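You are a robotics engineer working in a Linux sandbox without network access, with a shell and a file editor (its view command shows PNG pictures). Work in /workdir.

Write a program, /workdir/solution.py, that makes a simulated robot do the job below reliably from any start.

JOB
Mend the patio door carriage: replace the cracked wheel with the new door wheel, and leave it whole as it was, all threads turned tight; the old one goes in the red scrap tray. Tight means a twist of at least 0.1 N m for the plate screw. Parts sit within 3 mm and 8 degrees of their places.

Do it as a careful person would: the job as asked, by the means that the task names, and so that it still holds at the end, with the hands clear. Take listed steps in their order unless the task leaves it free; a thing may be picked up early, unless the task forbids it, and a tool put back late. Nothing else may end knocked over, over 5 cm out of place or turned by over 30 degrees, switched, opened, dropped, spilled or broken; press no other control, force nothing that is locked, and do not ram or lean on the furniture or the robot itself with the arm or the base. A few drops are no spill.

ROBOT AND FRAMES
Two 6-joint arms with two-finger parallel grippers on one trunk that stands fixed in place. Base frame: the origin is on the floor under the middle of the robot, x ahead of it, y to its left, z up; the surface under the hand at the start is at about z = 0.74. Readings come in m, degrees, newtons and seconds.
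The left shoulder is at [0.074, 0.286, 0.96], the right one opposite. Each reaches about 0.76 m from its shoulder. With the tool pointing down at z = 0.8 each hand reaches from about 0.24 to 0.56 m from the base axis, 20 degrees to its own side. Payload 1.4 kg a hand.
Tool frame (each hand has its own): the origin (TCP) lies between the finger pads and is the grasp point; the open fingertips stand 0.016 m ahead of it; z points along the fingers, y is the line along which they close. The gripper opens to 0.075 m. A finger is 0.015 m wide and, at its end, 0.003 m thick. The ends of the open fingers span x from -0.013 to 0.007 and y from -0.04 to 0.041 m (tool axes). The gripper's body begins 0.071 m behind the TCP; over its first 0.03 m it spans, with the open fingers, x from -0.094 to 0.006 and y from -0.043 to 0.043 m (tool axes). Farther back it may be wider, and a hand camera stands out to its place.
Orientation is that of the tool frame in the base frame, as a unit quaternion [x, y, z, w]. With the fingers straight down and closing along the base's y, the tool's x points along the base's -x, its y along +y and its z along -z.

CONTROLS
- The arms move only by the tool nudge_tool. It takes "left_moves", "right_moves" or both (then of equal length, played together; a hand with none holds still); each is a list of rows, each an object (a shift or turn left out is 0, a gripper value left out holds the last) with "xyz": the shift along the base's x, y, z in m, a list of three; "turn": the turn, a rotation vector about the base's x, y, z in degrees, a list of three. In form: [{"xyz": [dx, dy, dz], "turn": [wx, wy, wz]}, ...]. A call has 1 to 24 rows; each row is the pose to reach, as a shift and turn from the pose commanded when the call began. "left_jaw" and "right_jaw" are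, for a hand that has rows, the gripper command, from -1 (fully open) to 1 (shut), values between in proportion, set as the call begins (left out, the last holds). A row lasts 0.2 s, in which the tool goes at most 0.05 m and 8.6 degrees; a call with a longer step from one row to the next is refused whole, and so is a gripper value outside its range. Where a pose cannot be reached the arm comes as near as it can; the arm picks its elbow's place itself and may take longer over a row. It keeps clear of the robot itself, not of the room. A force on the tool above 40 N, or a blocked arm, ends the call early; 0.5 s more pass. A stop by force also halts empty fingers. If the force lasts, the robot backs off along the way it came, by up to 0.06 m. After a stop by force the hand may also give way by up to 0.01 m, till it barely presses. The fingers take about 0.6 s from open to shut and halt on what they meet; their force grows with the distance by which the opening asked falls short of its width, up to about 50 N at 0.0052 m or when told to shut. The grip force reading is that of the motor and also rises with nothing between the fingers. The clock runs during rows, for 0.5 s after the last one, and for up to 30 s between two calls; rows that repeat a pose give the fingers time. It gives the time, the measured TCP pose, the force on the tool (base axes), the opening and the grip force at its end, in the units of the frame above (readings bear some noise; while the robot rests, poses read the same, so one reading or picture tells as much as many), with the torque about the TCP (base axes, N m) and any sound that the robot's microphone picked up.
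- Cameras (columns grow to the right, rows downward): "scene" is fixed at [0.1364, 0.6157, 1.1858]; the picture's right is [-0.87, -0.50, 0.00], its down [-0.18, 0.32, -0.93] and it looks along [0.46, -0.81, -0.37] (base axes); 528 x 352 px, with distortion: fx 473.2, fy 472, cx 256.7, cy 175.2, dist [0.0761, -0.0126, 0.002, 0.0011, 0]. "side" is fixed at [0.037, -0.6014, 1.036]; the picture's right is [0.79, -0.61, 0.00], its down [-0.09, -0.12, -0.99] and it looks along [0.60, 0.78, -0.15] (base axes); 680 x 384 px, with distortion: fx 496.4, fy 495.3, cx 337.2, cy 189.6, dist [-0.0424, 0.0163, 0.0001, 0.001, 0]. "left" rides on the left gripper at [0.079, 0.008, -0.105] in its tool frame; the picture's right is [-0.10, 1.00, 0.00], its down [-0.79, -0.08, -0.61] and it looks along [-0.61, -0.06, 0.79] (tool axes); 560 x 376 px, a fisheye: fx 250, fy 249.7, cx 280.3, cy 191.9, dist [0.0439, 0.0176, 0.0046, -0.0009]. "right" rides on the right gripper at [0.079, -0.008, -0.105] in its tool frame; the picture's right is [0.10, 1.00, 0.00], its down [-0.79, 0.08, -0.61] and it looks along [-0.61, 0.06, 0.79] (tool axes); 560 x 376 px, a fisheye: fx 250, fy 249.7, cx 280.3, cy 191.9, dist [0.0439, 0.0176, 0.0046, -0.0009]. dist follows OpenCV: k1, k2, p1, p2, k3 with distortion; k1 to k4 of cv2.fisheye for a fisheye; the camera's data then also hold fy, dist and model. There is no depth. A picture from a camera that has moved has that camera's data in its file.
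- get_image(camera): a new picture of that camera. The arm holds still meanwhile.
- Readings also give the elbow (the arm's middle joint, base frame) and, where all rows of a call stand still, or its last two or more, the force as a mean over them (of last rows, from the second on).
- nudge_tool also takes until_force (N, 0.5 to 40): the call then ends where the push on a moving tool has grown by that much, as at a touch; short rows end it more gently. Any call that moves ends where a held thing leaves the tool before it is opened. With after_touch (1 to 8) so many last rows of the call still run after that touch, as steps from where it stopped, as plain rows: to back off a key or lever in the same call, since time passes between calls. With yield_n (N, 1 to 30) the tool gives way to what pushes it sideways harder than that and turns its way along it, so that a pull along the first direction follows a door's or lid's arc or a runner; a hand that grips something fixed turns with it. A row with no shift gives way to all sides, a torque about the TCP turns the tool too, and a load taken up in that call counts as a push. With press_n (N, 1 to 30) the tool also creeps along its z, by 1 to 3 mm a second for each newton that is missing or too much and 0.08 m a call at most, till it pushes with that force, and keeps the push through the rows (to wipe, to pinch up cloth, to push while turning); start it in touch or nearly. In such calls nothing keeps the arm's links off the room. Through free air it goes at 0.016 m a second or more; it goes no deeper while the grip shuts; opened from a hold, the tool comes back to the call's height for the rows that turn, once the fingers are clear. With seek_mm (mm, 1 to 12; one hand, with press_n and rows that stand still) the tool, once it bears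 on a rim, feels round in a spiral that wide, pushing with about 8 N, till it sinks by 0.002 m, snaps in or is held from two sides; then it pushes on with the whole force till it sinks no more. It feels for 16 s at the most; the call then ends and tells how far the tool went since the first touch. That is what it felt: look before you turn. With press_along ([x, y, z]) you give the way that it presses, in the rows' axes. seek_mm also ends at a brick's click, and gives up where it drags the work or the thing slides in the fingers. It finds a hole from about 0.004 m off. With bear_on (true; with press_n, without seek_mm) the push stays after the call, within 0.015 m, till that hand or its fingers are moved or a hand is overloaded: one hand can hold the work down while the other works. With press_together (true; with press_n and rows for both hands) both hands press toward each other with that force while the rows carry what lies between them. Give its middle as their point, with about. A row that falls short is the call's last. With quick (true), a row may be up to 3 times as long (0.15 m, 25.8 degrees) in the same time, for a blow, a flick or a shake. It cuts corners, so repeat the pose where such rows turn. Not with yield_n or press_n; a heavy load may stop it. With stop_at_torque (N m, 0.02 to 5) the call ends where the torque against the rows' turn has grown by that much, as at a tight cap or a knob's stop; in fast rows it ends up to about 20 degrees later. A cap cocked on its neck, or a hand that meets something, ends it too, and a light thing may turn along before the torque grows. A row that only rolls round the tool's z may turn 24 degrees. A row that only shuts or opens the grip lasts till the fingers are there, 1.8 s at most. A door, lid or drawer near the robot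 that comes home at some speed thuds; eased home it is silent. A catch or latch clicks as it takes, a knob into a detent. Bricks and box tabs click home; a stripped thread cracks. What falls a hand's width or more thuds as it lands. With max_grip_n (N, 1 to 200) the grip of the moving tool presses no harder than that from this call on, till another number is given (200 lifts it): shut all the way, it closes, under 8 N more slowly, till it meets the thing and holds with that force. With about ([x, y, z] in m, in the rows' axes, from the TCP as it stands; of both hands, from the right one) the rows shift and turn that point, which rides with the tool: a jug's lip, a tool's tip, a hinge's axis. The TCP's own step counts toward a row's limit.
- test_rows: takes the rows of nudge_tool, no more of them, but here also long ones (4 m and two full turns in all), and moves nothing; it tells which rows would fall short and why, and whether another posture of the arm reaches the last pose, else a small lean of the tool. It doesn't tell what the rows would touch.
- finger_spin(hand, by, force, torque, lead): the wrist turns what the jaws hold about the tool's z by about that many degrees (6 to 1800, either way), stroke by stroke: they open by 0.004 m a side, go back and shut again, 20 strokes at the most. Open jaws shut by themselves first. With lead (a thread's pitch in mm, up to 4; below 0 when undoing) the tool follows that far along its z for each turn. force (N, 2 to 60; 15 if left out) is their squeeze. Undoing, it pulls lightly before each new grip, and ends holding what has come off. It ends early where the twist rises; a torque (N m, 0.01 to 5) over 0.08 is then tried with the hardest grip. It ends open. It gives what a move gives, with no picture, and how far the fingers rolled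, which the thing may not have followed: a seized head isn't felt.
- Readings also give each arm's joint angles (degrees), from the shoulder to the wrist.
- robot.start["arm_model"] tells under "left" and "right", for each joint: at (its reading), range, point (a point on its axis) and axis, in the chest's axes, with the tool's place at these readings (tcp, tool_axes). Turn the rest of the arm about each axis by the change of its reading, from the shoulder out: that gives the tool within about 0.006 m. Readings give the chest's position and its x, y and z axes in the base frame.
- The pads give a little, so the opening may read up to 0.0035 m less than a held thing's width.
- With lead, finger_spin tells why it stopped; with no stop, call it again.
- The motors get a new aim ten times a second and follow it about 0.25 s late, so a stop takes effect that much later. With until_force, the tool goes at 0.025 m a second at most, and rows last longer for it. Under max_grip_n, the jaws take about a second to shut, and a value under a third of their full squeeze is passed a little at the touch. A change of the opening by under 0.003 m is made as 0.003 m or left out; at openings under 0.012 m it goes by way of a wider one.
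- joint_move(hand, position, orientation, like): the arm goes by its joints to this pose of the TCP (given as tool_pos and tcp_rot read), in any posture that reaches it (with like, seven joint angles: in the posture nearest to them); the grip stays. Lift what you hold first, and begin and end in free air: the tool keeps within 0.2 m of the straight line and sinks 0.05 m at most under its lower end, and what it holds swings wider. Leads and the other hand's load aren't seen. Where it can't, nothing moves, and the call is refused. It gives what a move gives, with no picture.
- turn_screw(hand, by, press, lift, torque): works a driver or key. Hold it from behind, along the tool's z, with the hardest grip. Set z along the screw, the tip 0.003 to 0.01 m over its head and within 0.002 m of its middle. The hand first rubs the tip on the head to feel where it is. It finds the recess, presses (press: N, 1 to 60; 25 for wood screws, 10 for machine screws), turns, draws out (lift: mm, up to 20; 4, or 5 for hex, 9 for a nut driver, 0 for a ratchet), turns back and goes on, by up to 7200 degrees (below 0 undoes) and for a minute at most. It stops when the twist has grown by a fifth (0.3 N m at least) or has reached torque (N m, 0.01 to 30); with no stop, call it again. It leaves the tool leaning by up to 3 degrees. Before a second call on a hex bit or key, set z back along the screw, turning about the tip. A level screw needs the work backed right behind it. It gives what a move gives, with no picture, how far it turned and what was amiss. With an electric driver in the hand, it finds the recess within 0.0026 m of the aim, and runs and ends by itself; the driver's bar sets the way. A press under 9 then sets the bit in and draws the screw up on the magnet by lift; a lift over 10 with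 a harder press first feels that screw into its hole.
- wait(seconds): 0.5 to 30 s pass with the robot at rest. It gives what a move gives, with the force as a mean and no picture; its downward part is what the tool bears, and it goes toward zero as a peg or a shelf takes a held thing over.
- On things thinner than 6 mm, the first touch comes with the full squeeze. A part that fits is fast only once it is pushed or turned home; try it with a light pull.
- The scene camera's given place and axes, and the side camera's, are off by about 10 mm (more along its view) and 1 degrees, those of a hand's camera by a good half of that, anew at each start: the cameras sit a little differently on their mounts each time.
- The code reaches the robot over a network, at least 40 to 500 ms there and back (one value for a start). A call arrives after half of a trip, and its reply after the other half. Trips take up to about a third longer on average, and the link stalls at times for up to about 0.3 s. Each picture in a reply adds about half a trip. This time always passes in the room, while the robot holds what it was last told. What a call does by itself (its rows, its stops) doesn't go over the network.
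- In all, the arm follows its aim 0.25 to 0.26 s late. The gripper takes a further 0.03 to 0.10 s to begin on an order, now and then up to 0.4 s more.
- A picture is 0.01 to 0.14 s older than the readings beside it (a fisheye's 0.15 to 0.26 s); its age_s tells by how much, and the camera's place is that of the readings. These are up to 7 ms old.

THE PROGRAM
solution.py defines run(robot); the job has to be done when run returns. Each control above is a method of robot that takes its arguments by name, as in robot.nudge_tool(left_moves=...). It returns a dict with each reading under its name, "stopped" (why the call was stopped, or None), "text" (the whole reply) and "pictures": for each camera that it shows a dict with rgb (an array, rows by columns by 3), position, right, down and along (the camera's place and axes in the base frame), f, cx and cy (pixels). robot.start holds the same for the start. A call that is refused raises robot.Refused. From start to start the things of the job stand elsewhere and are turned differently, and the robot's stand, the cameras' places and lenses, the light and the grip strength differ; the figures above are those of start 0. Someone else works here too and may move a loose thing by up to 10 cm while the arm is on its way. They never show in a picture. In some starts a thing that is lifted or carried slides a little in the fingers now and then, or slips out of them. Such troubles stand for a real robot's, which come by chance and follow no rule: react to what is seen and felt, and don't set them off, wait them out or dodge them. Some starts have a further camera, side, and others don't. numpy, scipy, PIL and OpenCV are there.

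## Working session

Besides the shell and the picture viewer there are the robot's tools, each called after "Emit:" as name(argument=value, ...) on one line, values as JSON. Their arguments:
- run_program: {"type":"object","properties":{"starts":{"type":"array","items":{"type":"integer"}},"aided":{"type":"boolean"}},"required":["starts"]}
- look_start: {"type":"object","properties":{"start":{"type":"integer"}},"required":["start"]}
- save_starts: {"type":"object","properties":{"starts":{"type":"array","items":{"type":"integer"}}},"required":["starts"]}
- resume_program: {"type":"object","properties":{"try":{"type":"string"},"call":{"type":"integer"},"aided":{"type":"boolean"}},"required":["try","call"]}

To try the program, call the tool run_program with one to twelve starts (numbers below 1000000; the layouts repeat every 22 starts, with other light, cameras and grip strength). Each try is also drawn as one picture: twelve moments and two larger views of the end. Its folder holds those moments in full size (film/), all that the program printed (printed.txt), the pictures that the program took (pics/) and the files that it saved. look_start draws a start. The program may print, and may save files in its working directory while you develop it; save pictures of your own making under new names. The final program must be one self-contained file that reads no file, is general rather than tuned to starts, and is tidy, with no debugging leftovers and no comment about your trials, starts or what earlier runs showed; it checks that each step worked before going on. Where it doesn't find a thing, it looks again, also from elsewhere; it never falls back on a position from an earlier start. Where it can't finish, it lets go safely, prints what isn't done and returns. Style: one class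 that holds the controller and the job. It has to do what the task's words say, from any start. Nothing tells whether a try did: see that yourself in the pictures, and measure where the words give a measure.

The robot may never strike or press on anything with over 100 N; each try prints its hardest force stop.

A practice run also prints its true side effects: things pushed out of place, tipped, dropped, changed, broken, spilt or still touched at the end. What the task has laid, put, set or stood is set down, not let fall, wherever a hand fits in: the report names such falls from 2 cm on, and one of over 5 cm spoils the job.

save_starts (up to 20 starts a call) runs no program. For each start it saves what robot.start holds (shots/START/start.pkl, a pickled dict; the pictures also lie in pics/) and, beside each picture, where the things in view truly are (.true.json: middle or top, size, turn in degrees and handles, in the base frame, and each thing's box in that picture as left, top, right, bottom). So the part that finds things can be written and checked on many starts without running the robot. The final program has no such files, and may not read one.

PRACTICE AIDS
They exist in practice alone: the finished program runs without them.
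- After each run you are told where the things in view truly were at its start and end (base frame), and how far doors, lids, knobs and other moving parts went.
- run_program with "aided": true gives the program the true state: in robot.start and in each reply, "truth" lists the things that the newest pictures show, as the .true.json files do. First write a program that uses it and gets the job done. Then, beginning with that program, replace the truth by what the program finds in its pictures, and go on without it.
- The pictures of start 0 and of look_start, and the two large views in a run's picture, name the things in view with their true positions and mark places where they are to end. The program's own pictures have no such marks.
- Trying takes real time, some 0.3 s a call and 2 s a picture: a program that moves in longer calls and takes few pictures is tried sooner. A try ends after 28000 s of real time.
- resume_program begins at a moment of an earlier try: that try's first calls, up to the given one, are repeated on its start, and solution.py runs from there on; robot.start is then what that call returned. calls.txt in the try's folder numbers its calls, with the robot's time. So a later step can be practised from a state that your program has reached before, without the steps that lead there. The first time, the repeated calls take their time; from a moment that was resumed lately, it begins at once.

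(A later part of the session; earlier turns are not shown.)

```bash
cd /workdir && wc -l src/*.py && cat src/f_job.py
```

```text
   85 src/a_geom.py
  285 src/b_vision.py
   52 src/c_arm.py
  172 src/d_shapes.py
  558 src/e_control.py
  689 src/f_job.py
 1841 total

    # ------------------------------------------------------------ getting to know the bench

    def calibrate(self, hand, poses):
        """Learns how the arm differs from its readings by looking at the carriage from several sides."""
        for _ in self.lookouts(hand):
            view = self.snap(hand)
            seems = self.spot([view], "stand")
            if seems is not None and hand == "right":
                self.put("stand", upright(seems, BENCH), None)
            if seems is not None and self.sight(view, "stand", near=seems):
                break
        else:
            raise Unfinished("the carriage is nowhere to be seen")
        views = [view]
        for xyz, yaw, pitch in poses:
            goal = self.where("stand") @ hand_pose(xyz, yaw * DEG, pitch * DEG)
            self.travel(hand, self.within_reach(hand, goal))
            views.append(self.look(hand))
        return views

    def survey(self):
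        """Finds the carriage and the other things, and sets both arms right."""
        for hand in HANDS:
            view = make_view(self.robot.start["pictures"][hand])
            for _ in self.lookouts(hand) if not self.find_seat(view, hand) else ():
                if self.find_seat(self.snap(hand), hand):
                    break
        self.add("stand", NOWHERE)
        self.add("body", np.eye(4), "stand")
        self.add("plate", pose((0, 0, PLATE_SEAT)), "body")
        for pin, wheel, spacer in zip(PINS, ("good wheel", "cracked wheel"), ("other spacer", "spacer")):
            self.add(wheel, pose((*pin, WHEEL_SEAT)), "body")
            self.add(spacer, pose((*pin, SPACER_SEAT)), "body")
        views = self.calibrate("right", [((-0.17, -0.03, 0.29), 0, 0), ((-0.05, 0.04, 0.27), 30, 25)])
        for name in ("block", "tray", "new wheel", "leaflet"):
            self.add(name, NOWHERE)
        self.add("driver", pose((0, 0, BLOCK_FLOOR)), "block")
        for name in ("block", "tray", "new wheel"):
            self.find(name, views=views)
        seems = self.spot(views, "leaflet")
        if seems is not None:
            self.put("leaflet", upright(seems, BENCH), None)
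        grid = bench_grid(0, 0.01)
        for view in views:
            self.pose_view(view)
            self.bare |= in_sight(view, grid) & (colours(view, grid)["grey"] > 0.5)
        self.tell_wheels(self.inspect()[-1])
        self.calibrate("left", [((-0.1, 0.12, 0.16), -45, 55)])

    def tell_wheels(self, view):
        """The cracked wheel has yellowed. Notes which of the two pins it is on."""
        rim = circle(0, 0, 0.013, 0.0215, 60)["edges"][:, :3]
        rim = rim[rim[:, 0] < -0.012]
        good, cracked = (colours(view, apply(self.where(name), rim))["yellow"].mean()
                         for name in ("good wheel", "cracked wheel"))
        log("yellow", good, cracked)
        if good > cracked:
            for a, b in (("good wheel", "cracked wheel"), ("other spacer", "spacer")):
                self.things[a]["at"], self.things[b]["at"] = self.things[b]["at"], self.things[a]["at"]
        self.pin = self.things["cracked wheel"]["at"][:2, 3]

    def free_spots(self, name, near):
        """Bare places on the bench with room for a thing and the fingers round it, the nearest first."""
        grid, out, taken = bench_grid(0, 0.01), [], list(self.used_spots)
        points = outer_points(KINDS[name]["shape"])
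        places = grid[12:38:2, 10:-10:2].reshape(-1, 3)
        for xyz in places[np.argsort(norm(places[:, :2] - near[:2]))]:
            if any(norm((xyz - each)[:2]) < 0.03 for each in taken):
                continue
            for at in (standing(xyz, heading(self.where("stand"))) @ lie for lie in KINDS[name]["lies"]):
                covered = apply(at, points)
                cells = np.round((covered - grid[0, 0])[:, :2] / 0.01).astype(int).clip(0, np.array(self.bare.shape) - 1)
                if self.bare[tuple(cells.T)].mean() > 0.9 and all(
                        distance(covered, thing["shape"], self.where(each)).min() > 0.035
                        for each, thing in self.things.items() if each != name):
                    out.append(at)
                    taken.append(xyz)
            if len(out) >= 16 * len(KINDS[name]["lies"]):
                break
        return out

    # ------------------------------------------------------------ carrying things

    def reach_for(self, hand, name, at, grip, margin):
        """The thing's pose at a place, turned, if it is round, so that the hand has room to grip it; or None."""
        places = [at]
        if len(KINDS[name]["half"]) == 1:
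            easiest = heading(self.where("stand")) if at[2, 3] > BENCH + 0.01 else self.bearing(hand, at)
            places = [standing(at[:3, 3], easiest + turn * DEG) for turn in sorted(range(-70, 71, 10), key=abs)]
        for place in places:
            if self.clearance(hand, raised(place @ grip, 0.006), KINDS[name]["width"] + 0.016, name) > margin:
                room = self.room(hand, place @ grip, raised(place @ grip, 0.05))
                if room > 400 * margin:
                    return place
                if room < -25:
                    break
        return None

    def plan(self, name, ways, start, targets):
        """The best of the ways to hold a thing with which it can be both taken and brought to one of the targets."""
        for margin, (hand, pitch) in product(MARGINS[:-1], ways):
            places = (self.reach_for(hand, name, at, pinch(name, pitch), margin) for at in [start] + targets)
            if next(places) is not None and any(place is not None for place in places):
                return hand, pitch
        return None

    def best_place(self, name, way, targets):
        """The first of the targets at which the hand has ample room, or else the most."""
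        places = (self.reach_for(way[0], name, at, pinch(name, way[1]), margin) for margin, at in product(MARGINS, targets))
        return next((place for place in places if place is not None), None)

    def take(self, name, way):
        hand, kind, grip, seated = way[0], KINDS[name], pinch(name, way[1]), self.things[name]["by"] == "body"
        self.make_way(hand)
        self.grip(hand, kind["width"] + 0.016)
        hover = 0.04 if name == "driver" else 0.022
        for height in (0.05, hover + 0.002, None):
            place = self.best_place(name, way, [self.where(name)])
            if place is None:
                raise Trouble(f"there is no room to grip the {name}")
            if height:
                self.travel(hand, raised(place @ grip, height), exactly=True)
                view = self.look(hand)
                if seated:
                    self.find_body(view)
                elif not (self.sight(view, name, kind["doubt"]) or self.sight(view, name, ASKEW, share=0.62)):
                    raise Trouble(f"the {name} is not where it was", name)
        goal = place @ grip
        self.align(hand, raised(goal, hover), (0, 0, 0.016), 1.2 * MM)
        self.sink(hand, goal)
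        log_truth(self, "at the " + name, fmt(gap(self.tool(hand), goal)))
        if abs(self.grip(hand, 0, kind["squeeze"]) - kind["width"]) > 3.5 * MM:
            self.grip(hand, kind["width"] + 0.016)
            raise Trouble(f"the fingers missed the {name}", name)
        slip = gap(inv(self.tool(hand)) @ goal, np.eye(4)) * (1, 0, 1, 0, 1, 0)
        self.things[name].update(at=moved(np.eye(4), slip) @ inv(grip), by=hand, way=way)
        rise = max(0.025, BENCH + PIN_TOP + 0.015 - place[2, 3]) if place[2, 3] > BENCH + 0.01 else 0.025
        self.move(hand, goal, raised(goal, rise), stride=0.007, load=kind["weight"])
        log_truth(self, "lifted " + name, fmt(gap(self.tool(hand), raised(goal, rise))))
        self.find_held(self.look(hand))

    def carry(self, name, ways, targets):
        """Takes a thing up, and returns a target that the hand can bring it to.

        Where no one grip will do for both ends, the thing is laid down in front of the robot and taken anew.
        """
        thing = self.things[name]
        for _ in range(2):
            way = None if thing["way"] else self.plan(name, ways, self.where(name), targets)
            log("plan", name, way)
            if way:
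                self.take(name, way)
            place = self.best_place(name, thing["way"], targets) if thing["way"] in ways else None
            if place is not None:
                return place
            spots = self.free_spots(name, np.array([0.37, -0.25] if name == "driver" else [0.39, 0.02]))
            self.lay_aside(name, [spot for spot in spots if self.plan(name, ways, spot, targets)])
        raise Unfinished(f"the {name} can't be brought to its place")

    def lay(self, name, place, on=None):
        """Sets a held thing down, on the bench or in the tray, and sees that it lies there."""
        thing = self.things[name]
        hand = thing["by"]
        self.travel(hand, raised(place, 0.04) @ inv(thing["at"]), exactly=True)
        view = self.look(hand)
        self.find_held(view)
        if on:
            inside = inv(self.where(on)) @ place
            if not self.sight(view, on, ON_BENCH):
                raise Trouble(f"the {on} is not where it was", on)
            place = self.where(on) @ inside
        goal = place @ inv(thing["at"])
        self.align(hand, raised(goal, 0.035), within=2.5 * MM)
        self.sink(hand, goal, 0.008)
        self.move(hand, raised(goal, -0.002), load=0.0)
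        log_truth(self, "laid " + name, fmt(gap(self.tool(hand), goal)))
        self.release(hand, on)
        self.put(name, pose(gap(self.tool(hand), goal)[:3] * (1, 1, 0)) @ place, on)
        self.move(hand, raised(goal, 0.05), stride=0.012)
        if not self.sight(self.look(hand), name, thing["doubt"]):
            raise Trouble(f"the {name} doesn't lie where it was put", name)

    def lay_aside(self, name, spots, ways=()):
        """Lays a thing on one of these spots of the bench."""
        way = self.things[name]["way"]
        if not way:
            plans = (self.plan(name, some, self.where(name), spots)
                     for some in (ways, LYING_WAYS if name == "driver" else ALL_WAYS))
            way = next(filter(None, plans), None)
            log("plan aside", name, way, len(spots))
            if way:
                self.take(name, way)
        place = self.best_place(name, way, spots) if way else None
        if place is None:
            raise Unfinished(f"the {name} can't be brought within reach")
        self.used_spots.append((place @ inv(LYING) if name == "driver" else place)[:3, 3])
        self.lay(name, place)

    def take_off(self, name, offset):
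        """Takes a part off the carriage and lays it near this place in the carriage's frame."""
        if self.things[name]["by"] is not None:
            self.lay_aside(name, self.free_spots(name, apply(self.where("stand"), offset)), FINE_WAYS)

    def scrap(self, name):
        inside = apply(inv(self.where("tray")), self.where(name)[:3, 3])
        if self.things[name]["way"] or (np.abs(inside) > (0.03, 0.042, 0.012)).any():
            places = [self.where("tray") @ pose((0, y, TRAY_FLOOR)) for y in (0, -0.015, 0.015)]
            self.lay(name, self.carry(name, ALL_WAYS, places), "tray")

    def seat_goal(self, name, turn, height, aside=(0, 0)):
        """The tool's pose for a held part at this height over the carriage's base, above its seat or a little aside."""
        return self.where("body") @ standing((*(self.home(name)[:2, 3] + aside), height), turn) @ inv(self.things[name]["at"])

    def on_carriage(self, name):
        """A thing's place in the carriage's frame."""
        return (inv(self.where("body")) @ self.where(name))[:3, 3]

    def find_pin(self, name, turn, aim):
        """Lowers a held part lightly, here and there round its pin, till it drops over that.

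        The plate isn't shaken, since its screws hang loose in it.
        """
        weight, drift = KINDS[name]["weight"], np.zeros(2)
        strokes = [(PLATE_SEAT + 0.002, 1, 0), (PLATE_SEAT, 1.5, 0)] if name == "plate" else [
            (PIN_TOP - 0.003, push, 0.6) for push in (0, 0.6)]
        for count, aside in enumerate(SEARCH + aim):
            if count:
                self.move("right", self.seat_goal(name, turn, PIN_TOP + 0.007, aside - drift), stride=0.004,
                          load=weight, wiggle=0.6)
            for height, push, wiggle in strokes:
                self.move("right", self.seat_goal(name, turn, height, aside - drift), stride=0.003 if wiggle else 0.005,
                          load=weight - push, wiggle=wiggle)
                log_truth(self, "seeking")
                if self.on_carriage(name)[2] < PIN_TOP - 0.0025:
                    return
            drift += 0.6 * ((self.on_carriage(name) - self.home(name)[:3, 3])[:2] - aside)
        raise Trouble(f"the {name} doesn't find the pin")

    def push_home(self, name, turn):
        """Pushes a held part down its pin, harder and harder, till it is on its seat."""
        for push, wiggle in ((1.5, 0), (3, 0.3), (6, 0.4), (12, 0.4)):
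            self.move("right", self.seat_goal(name, turn, SEATS[name]), stride=0.005, load=KINDS[name]["weight"] - push,
                      wiggle=wiggle)
            log_truth(self, "pushed", self.state["right_wrist_force"])
            if self.on_carriage(name)[2] < SEATS[name] + 0.7 * MM:
                return
        if self.on_carriage(name)[2] > SEATS[name] + 2.5 * MM:
            raise Trouble(f"the {name} doesn't go down over the pin")

    def slip_on(self, name):
        """Slips a part over its pin, or the plate over both with its screws over their threads, and sees that it sits.

        The plate sinks home by its own weight: a push would topple a screw that has missed its thread and props it.
        """
        thing, plate = self.things[name], name == "plate"
        if thing["by"] == "body":
            return
        turn = heading(self.carry(name, FINE_WAYS, [self.where("body") @ self.home(name)])) - heading(self.where("body"))
        self.travel("right", self.seat_goal(name, turn, PIN_TOP + 0.022), exactly=True)
        for hover in (0.012, 0.005):
            view = self.look("right")
            self.find_body(view)
            self.find_held(view)
            aim = -self.screws_aside(view) if plate else np.zeros(2)
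            self.align("right", self.seat_goal(name, turn, PIN_TOP + hover, aim), thing["at"][:3, 3], hover / 6)
        log_truth(self, "over the pin")
        self.find_pin(name, turn, aim)
        if not plate:
            self.push_home(name, turn)
        goal = self.tool("right") if plate else self.seat_goal(name, turn, SEATS[name])
        self.move("right", goal, load=0.0)
        log_truth(self, "unloaded")
        self.release("right", "body", 0.012)
< truncated lines 283-403 >
...e in the frame of the work, till both hands' cameras see its tip there."""
        for _ in range(4):
            self.watch_driver(work)
            goal = self.wield(self.where(work) @ at)
            if not self.align("right", goal, self.things["driver"]["at"][:3, 3], within):
                return

    def insert_driver(self):
        """Stands the held driver in its block."""
        self.make_way("right")
        self.travel("right", self.in_block(BLOCK_TOP + 0.02, 0.07) @ self.driver_grip(), exactly=True)
        view = self.look("right")
        self.find_held(view)
        if not self.sight(view, "block", ON_BENCH):
            raise Trouble("the block is not where it was", "block")
        self.travel("right", self.wield(self.in_block(BLOCK_TOP + 0.016)), exactly=True)
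        self.steer("block", pose((0, 0, BLOCK_TOP + 0.007)), 1.5 * MM)
        self.move("right", self.wield(self.in_block(BLOCK_TOP - 0.016)), stride=0.006)
        tip = self.watch_driver("block")
        log("in the block", np.round(tip / MM, 1))
        if tip[2] > BLOCK_TOP - 0.006 or norm(tip[:2]) > 0.007:
            raise Trouble("the driver doesn't go into its hole")
        self.make_way("right")
        self.move("right", self.wield(self.in_block(BLOCK_FLOOR + 0.002)), stride=0.012)
        self.move("right", self.wield(self.in_block()), load=0.0)
        self.release("right", "block", OPEN)
        self.things["driver"]["at"] = standing((0, 0, BLOCK_FLOOR), heading(self.things["driver"]["at"]))
        self.move("right", self.tool("right") @ pose((0, 0, -0.05)))

    def stow_driver(self):
        """Sees to it that the driver stands in its block, facing the robot, even if it has fallen."""
        driver = self.things["driver"]
        if driver["by"] is None or driver["way"]:
            self.carry("driver", RIGHTING_WAYS, [self.in_block(BLOCK_TOP)])
        if driver["by"] == "right":
            self.insert_driver()
        self.make_way("right")
        self.grip("right", OPEN)
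        for _ in range(5):
            self.see_driver(0.1, 0.035)
            log_truth(self, "stowed", round(heading(driver["at"]) / DEG))
            if abs(heading(driver["at"])) < 15 * DEG:
                return
            self.turn_driver()
        raise Trouble("the driver doesn't turn in its block")

    def bar_shows(self, view):
        """Which way the bar is set, by the coloured end that stands far out; 0 if neither does."""
        ends = apply(self.where("driver"), [[(side * x, 0.004, 0.1025) for x in (0.0235, 0.025, 0.0265)] for side in (-1, 1)])
        red, green = (colours(view, end)[colour].mean() for end, colour in zip(ends, ("red", "green")))
        log("bar", red, green)
        return 0 if abs(red - green) < 0.3 else UNDO if green > red else TIGHTEN

    def set_bar(self, way):
        """The left hand squeezes the driver's bar over: red end in to undo, green end in to tighten."""
        driver = self.things["driver"]
        shown = standing((0.43, -0.03, 1.03), 20 * DEG) @ pose(rotvec=(25 * DEG, 0, 0)) @ pose((0, 0, -0.164))
        self.travel("right", shown @ inv(driver["at"]), exactly=True)
        self.find_held(self.snap("right"))
        in_hand = driver["at"]
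        self.note_bar(None)
        self.grip("left", OPEN)
        self.move("left", self.where("driver") @ bar_pinch(way, 0.13))
        try:
            for force in (6, 15, 30, None):
                self.settle("left", self.where("driver") @ bar_pinch(way, 0.05))
                view = self.snap("left")
                if not self.refine([view], "driver", spread(3, 1.5), self.tool("right")[:3, 3], (1, 3)):
                    raise Trouble("the left hand can't make out the driver")
                if self.bar_shows(view) == way:
                    self.note_bar(way)
                    return
                if force:
                    self.align("left", self.where("driver") @ bar_pinch(way, 0.045), within=1.5 * MM)
                    self.move("left", self.where("driver") @ bar_pinch(way, 0), stride=0.01)
                    log_truth(self, "at the bar")
                    self.grip("left", 0, force)
                    log_truth(self, "pinched", self.width("left"))
                    self.grip("left", OPEN)
                    self.move("left", self.where("driver") @ bar_pinch(way, 0.04), stride=0.015)
            raise Trouble("the bar doesn't go over")
        finally:
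            self.move("left", self.where("driver") @ bar_pinch(way, 0.13))
            driver["at"] = in_hand
            self.make_way("right")

    def bit_goal(self, index, height, back=0.0, turn=0.0, aside=(0, 0)):
        """The tool's pose for the bit at this height over where it sits in a tight screw."""
        return self.wield(self.over_screw(index, HEAD_TOP - RECESS + height, aside) @ standing((-back, 0, 0), turn))

    def bit(self, index):
        """How far the bit is from where it sits in a tight screw."""
        return self.on_carriage("driver") - (*SCREWS[index], HEAD_TOP - RECESS)

    def bring_bit(self, index, height, aside=(0, 0)):
        """Brings the bit to this height over a screw, or beside it."""
        self.make_way("right")
        self.travel("right", self.bit_goal(index, 0.032, 0.06), exactly=True)
        view = self.look("right")
        self.find_body(view)
        self.find_held(view)
        self.travel("right", self.bit_goal(index, height + 0.0095, aside=aside), exactly=True)
        self.steer("body", inv(self.where("body")) @ self.over_screw(index, HEAD_TOP - RECESS + height, aside), 1.0 * MM)

    def set_bit(self, index):
        """Sets the bit lightly in a screw's recess."""
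        rise = self.screw_rise[index]
        self.bring_bit(index, rise + 0.0065)
        log_truth(self, "over the screw")
        aim = self.sink("right", self.bit_goal(index, rise + 0.001), 0.003, self.things["driver"]["at"][:3, 3])
        log_truth(self, "down")
        self.move("right", raised(aim, -0.002 - rise / 2), stride=0.003)
        log_truth(self, "rubbed")
        self.move("right", self.bit_goal(index, self.bit(index)[2]), load=KINDS["driver"]["weight"] - 2.5)
        log_truth(self, "set in")
        self.watch_driver("body")
        if norm(self.bit(index)[:2]) > 2.2 * MM:
            raise Trouble("the bit missed the recess")

    def draw_bit(self, index, way):
        """Takes the bit out of a screw. After tightening it is wedged till the twist is taken off it."""
        height = self.bit(index)[2]
        for turn in (4, 2, 6, 0, 8) if way == TIGHTEN else (0,):
            self.move("right", self.bit_goal(index, height, turn=turn * DEG), load=KINDS["driver"]["weight"] - 1)
            self.move("right", self.bit_goal(index, height + 0.008, turn=turn * DEG), stride=0.004,
                      load=KINDS["driver"]["weight"], wiggle=0.5 if way == TIGHTEN else 0)
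            log_truth(self, "drawn", turn, self.state["right_torque"], self.state["right_wrist_force"])
            if self.bit(index)[2] > height + 0.004:
                break
        self.move("right", self.bit_goal(index, 0.03), stride=0.008)

    def turn_screw(self, index, way):
        """Presses on a screw, which makes the driver run, till the screw is out of its thread or the clutch trips."""
        self.set_bit(index)
        self.move("right", self.bit_goal(index, THREAD / 2), load=KINDS["driver"]["weight"] - 14)
        track, tripped, steady = [], False, False
        while len(track) < 20 and not tripped and not steady:
            track.append(self.bit(index))
            log_truth(self, "running", self.state["right_torque"], self.state["right_wrist_force"])
            tripped = way == TIGHTEN and "click" in self.state["text"]
            steady = len(track) > 5 and np.ptp(track[-4 if way == UNDO else -6:], axis=0).max() < 0.6 * MM
            if norm((track[-1] - track[0])[:2]) > 5 * MM:
                break
            self.pause(0.5)
        tight = tripped or self.state["right_torque"][2] > 0.15
        self.move("right", self.bit_goal(index, track[-1][2] + 0.001), load=KINDS["driver"]["weight"] - 2)
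        try:
            self.watch_driver("body")
            end = self.bit(index)
            log_truth(self, "eased", np.round(end / MM, 1), tripped, steady, tight)
        finally:
            self.draw_bit(index, way)
        log_truth(self, "off the screw")
        done = steady and end[2] > 0.4 * THREAD if way == UNDO else tight and end[2] < 0.4 * THREAD
        if not done or norm(end[:2]) > 3 * MM:
            raise Trouble("the screw didn't go all the way")
        self.screw_rise[index] = THREAD if way == UNDO else 0.0

    def stray_screws(self):
        """Looks along the plate. Returns, for the loose screws that stand beside their threads, how far off they are."""
        self.make_way("right")
        views, strays = [], {}
        for y in (0, 0.08, -0.08):
            goal = self.where("body") @ hand_pose((-0.01, y, 0.088), 15 * DEG, 15 * DEG)
            self.travel("right", self.within_reach("right", goal))
            views.append(self.look("right"))
            self.pose_view(views[-1], "plate")
        for index in np.flatnonzero(self.screw_rise):
            home = self.where("body") @ pose((*SCREWS[index], PLATE_SEAT + PLATE_THICK + THREAD))
            near = [views[0], views[2 - index]]
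            there = fit(near, HEAD, home, spread(0.5, 0.01), reaches=(1.5, 1.5))
            found = search(near, HEAD, raised(home, 0.001), spread((4, 4, 0.7), 0.01))
            aside = (inv(home) @ found["at"])[:2, 3]
            log_truth(self, "stray?", index, round(there["share"], 2), round(found["share"], 2), np.round(aside / MM, 1))
            if norm(aside) > 2.7 * MM and found["share"] > there["share"] + 0.12:
                strays[index] = aside
        return strays

    def push_screw(self, index, aside):
        """Sets the bit down behind a stray screw's head and pushes that, harder and harder, over to its thread."""
        behind = aside + 0.012 * unit(aside)
        self.bring_bit(index, THREAD + 0.009, behind)
        log_truth(self, "behind the screw")
        self.sink("right", self.bit_goal(index, -0.001, aside=behind), 0.003, self.things["driver"]["at"][:3, 3])
        log_truth(self, "sunk")
        for beyond in (0, 0.004, 0.008, 0.012):
            self.move("right", self.bit_goal(index, -0.001, aside=-beyond * unit(aside)), stride=0.002)
            log_truth(self, "shoved")
            if self.bit(index)[:2] @ unit(aside) < 0.0065:
                break
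        self.move("right", *(self.bit_goal(index, height, aside=behind) for height in (0.001, 0.03)), stride=0.005)
        log_truth(self, "away")

    def right_screws(self):
        """Sees to it that the loose screws stand in their threads."""
        for _ in range(3):
            if self.things["driver"]["by"] != "block":
                self.stow_driver()
            strays = self.stray_screws()
            if not strays:
                return
            self.take_driver()
            for index, aside in strays.items():
                self.push_screw(index, aside)

    def turn_screws(self, way):
        """Undoes or tightens both screws. After trouble with one of them, the other comes first."""
        if way == TIGHTEN:
            self.right_screws()
        self.take_driver()
        if self.bar != way:
            self.set_bar(way)
        for index in list(self.screw_order):
            if (self.screw_rise[index] > 0) == (way == TIGHTEN):
                self.screw_order = [1 - index, index]
                self.turn_screw(index, way)
        self.screw_order = [0, 1]

    # ------------------------------------------------------------ the job

    def take_stock(self):
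        """Looks whether the loose things still stand where they did."""
        next(self.lookouts("right"))
        view = self.look("right")
        for name in ("block", "tray", "new wheel"):
            if self.edges_shown(view, name) > 40 and not self.sight(view, name, ON_BENCH):
                self.find(name, views=[view])

    def back_off(self):
        """Lifts both hands off the work."""
        for hand in HANDS:
            name, here = self.held(hand), self.tool(hand)
            self.load[hand] = KINDS[name]["weight"] if name else 0.0
            if (self.where(name) if name else here)[2, 3] < BENCH + 0.08:
                self.move(hand, here, self.within_reach(hand, raised(here, 0.035)), stride=0.01)

    def park(self):
        for hand in HANDS:
            self.make_way(hand)

    def attempt(self, step, *arguments):
        trouble = None
        for _ in range(12):
            try:
                if trouble:
                    self.back_off()
                    if trouble.lost:
                        self.find_again(trouble.lost)
                return step(*arguments)
            except Trouble as error:
                print(f"Trying again: {error}.")
                trouble = error
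        raise Unfinished(str(trouble))

    def steps(self):
        return [("find the carriage and the things round it", self.survey),
                ("undo the plate's screws", self.turn_screws, UNDO),
                ("put the driver down", self.stow_driver),
                ("look over the bench", self.take_stock),
                ("take the plate off", self.take_off, "plate", (-0.12, -0.02, 0)),
                ("take the spacer off", self.take_off, "spacer", (-0.1, 0.13, 0)),
                ("scrap the cracked wheel", self.scrap, "cracked wheel"),
                ("fit the new wheel", self.slip_on, "new wheel"),
                ("fit the spacer", self.slip_on, "spacer"),
                ("fit the plate", self.slip_on, "plate"),
                ("tighten the plate's screws", self.turn_screws, TIGHTEN),
                ("put the driver back", self.stow_driver),
                ("take the hands away", self.park)]

    def let_go(self):
        """Puts down whatever the hands hold, as well as can be, and takes them away."""
        steps = [(self.back_off,)]
        for name in filter(None, map(self.held, HANDS)):
            steps.append((self.stow_driver,) if name == "driver" else
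                         (self.lay_aside, name, self.free_spots(name, self.where(name)[:3, 3])))
        for step in steps + [(self.park,)]:
            try:
                self.attempt(*step)
            except (Unfinished, self.robot.Refused) as error:
                print(f"While letting go: {error}.")

    def work(self):
        steps = self.steps()
        for count, (_, *step) in enumerate(steps):
            try:
                self.attempt(*step)
            except (Unfinished, self.robot.Refused) as error:
                print(f"Stopping: {error}. Not done: {', '.join(each[0] for each in steps[count:-1])}.")
                self.let_go()
                return
        print("The carriage is mended.")


def run(robot):
    CarriageMender(robot).work()
```

```bash
cd /workdir && sed -n 280,405p src/f_job.py
```

```text
        log_truth(self, "seated " + name, fmt(gap(thing["at"], self.home(name))))
        if not seen or norm(gap(thing["at"], self.home(name))[:3]) > (4 if plate else 2) * MM:
            raise Trouble(f"the {name} doesn't sit on its seat", name)
        thing["at"] = self.home(name)

    # ------------------------------------------------------------ the driver

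    def over_screw(self, index, height, aside=(0, 0)):
        """The driver's pose with its tip at this height over a screw, or beside it, turned the way the arm reaches it."""
        at = self.where("body") @ pose((*np.add(SCREWS[index], aside), height))
        return standing(at[:3, 3], 0.8 * self.bearing("right", at))

    def in_block(self, height=BLOCK_FLOOR, back=0.0):
        """The driver's pose with its tip at this height in, or over, the block's hole."""
        return self.where("block") @ pose((-back, 0, height))

    def driver_grip(self):
        """The grip with the least pitch at which the arm reaches both the block and the screws with ease."""
        places = [self.in_block(), self.in_block(BLOCK_TOP), self.over_screw(0, 0.06), self.over_screw(1, 0.06)]
        rooms = {pitch: self.room("right", *(at @ pinch("driver", pitch) for at in places)) for pitch in range(28, 57, 2)}
        pitch = max(rooms, key=lambda each: min(rooms[each], 4))
        if rooms[pitch] < -3:
            raise Unfinished("the driver is out of reach")
        return pinch("driver", pitch)

    def wield(self, at):
        """The tool's pose for the held driver at this pose, or leaning toward the robot if the arm is too short."""
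        for lean in range(13):
            goal = at @ pose(rotvec=(0, -lean * DEG, 0)) @ inv(self.things["driver"]["at"])
            if not self.too_far("right", goal):
                break
        return goal

    def note_bar(self, way):
        self.bar, self.things["driver"]["shape"] = way, driver_shape(way)

    def see_driver(self, back, up):
        """Looks at the driver in its block, from this far behind and above the grip. The bar's red end marks its front."""
        driver = self.things["driver"]
        self.travel("right", self.in_block(BLOCK_FLOOR + up, back) @ self.driver_grip(), exactly=True)
        view = self.look("right")
        if not self.sight(view, "block", ON_BENCH):
            raise Trouble("the block is not where it was", "block")
        if not self.refine([view], "driver", spread((1, 1, 0.3), (0.7, 0.7, 3)), widen=(1, 3)):
            raise Trouble("the driver is not seen in its block", "driver")
        turns, ends = turned(0, 90, 180, -90), [[(side * x, 0, 0.101) for x in (0.017, 0.02, 0.024)] for side in (-1, 1)]
        shown = [colours(view, apply(self.where("driver") @ turn, ends)) for turn in turns]
        merits = [each["red"][0].mean() + each["green"][1].mean() for each in shown]
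        log("faces", np.round(merits, 2))
        driver["at"] = driver["at"] @ turns[np.argmax(merits + np.array([0.25, 0, 0, 0]))]

    def turn_driver(self):
        """Turns the driver in its block by one stroke toward the way that the block faces."""
        driver, middle = self.things["driver"], self.bearing("right", self.where("block"))

        def goal(yaw, pitch):
            return standing(self.where("driver")[:3, 3], middle + yaw) @ pinch("driver", pitch)

        wanted = -heading(driver["at"])
        slack = 10 * DEG * np.sign(wanted)
        faces = wrap(heading(self.where("driver")) - middle + slack, 90 * DEG) - slack
        start, end = np.clip([faces, faces + wanted], -45 * DEG, 45 * DEG)
        pitch = max(range(36, 91, 6), key=lambda each: min(self.room("right", goal(start, each), goal(end, each)), 4))
        log("turn driver", np.degrees([wanted, faces, start, end]), pitch)
        self.travel("right", goal(start, pitch) @ pose((0, 0, -0.06)), exactly=True)
        if not self.sight(self.look("right"), "driver"):
            raise Trouble("the driver is not seen in its block")
        self.settle("right", goal(start, pitch), wiggle=0.6)
        self.grip("right", 0, 15)
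        self.move("right", *(goal(yaw, pitch) for yaw in np.linspace(start, end, 7)))
        self.grip("right", OPEN)
        self.move("right", goal(end, pitch) @ pose((0, 0, -0.06)))
        driver["at"] = standing((0, 0, BLOCK_FLOOR), end - faces - wanted)

    def take_driver(self):
        if self.held("right") == "driver" and not self.things["driver"]["way"]:
            return
        self.stow_driver()
        self.see_driver(0.055, 0.02)
        goal = self.where("driver") @ self.driver_grip()
        self.settle("right", goal, wiggle=0.6)
        if abs(self.grip("right", 0) - KINDS["driver"]["width"]) > 3 * MM:
            self.grip("right", OPEN)
            self.move("right", goal @ pose((0, 0, -0.06)))
            raise Trouble("the fingers missed the driver")
        self.put("driver", self.where("driver"), "right")
        clear = self.wield(raised(self.where("driver"), BLOCK_TOP + 0.012))
        self.move("right", self.tool("right"), clear, stride=0.012, load=KINDS["driver"]["weight"])
        log_truth(self, "lifted driver")

    def side_pose(self, point):
        """A pose, clear of the right hand, from which the left hand's camera sees the driver's tip at this point."""
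        points, right = gripper_points(75)[0], gripper_solids(42) + CAMERA
        for away, yaw in product((0.11, 0.15, 0.2, 0.25, 0.3, 0.35), (-75, -62, -50, -90)):
            goal = standing((*point[:2], 0.9), yaw * DEG) @ hand_pose((-away, 0, 0), 0, 55 * DEG)
            swept = np.vstack([apply(raised(goal, height), points) for height in (0, 0.04, 0.08, 0.13)])
            if distance(swept, right, self.tool("right")).min() > 0.018 and self.room("left", goal) > 2:
                return goal
        return None

    def watch_driver(self, work):
        """Returns the place of the held driver's tip in the frame of the work, as both hands' cameras see it."""
        goal = self.side_pose(self.where("driver")[:3, 3])
        if goal is not None and norm(gap(goal, self.tool("left"))[:3]) > 0.06:
            self.travel("left", goal)
        views = [self.look(hand) for hand in HANDS]
        for view, doubt in zip(views, (ON_BENCH / 4, None)):
            if work == "block" and self.edges_shown(view, work) > 40:
                self.sight(view, work, doubt)
        if not self.refine(views, "driver", spread(2, 1), self.tool("right")[:3, 3], (1, 3)):
            raise Trouble("the driver can't be made out in the hand")
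        log_truth(self, "watched")
        return (inv(self.where(work)) @ self.where("driver"))[:3, 3]

    def steer(self, work, at, within):
        """Brings the held driver to a pose in the frame of the work, till both hands' cameras see its tip there."""
        for _ in range(4):
            self.watch_driver(work)
            goal = self.wield(self.where(work) @ at)
            if not self.align("right", goal, self.things["driver"]["at"][:3, 3], within):
                return

    def insert_driver(self):
        """Stands the held driver in its block."""
        self.make_way("right")
        self.travel("right", self.in_block(BLOCK_TOP + 0.02, 0.07) @ self.driver_grip(), exactly=True)
```

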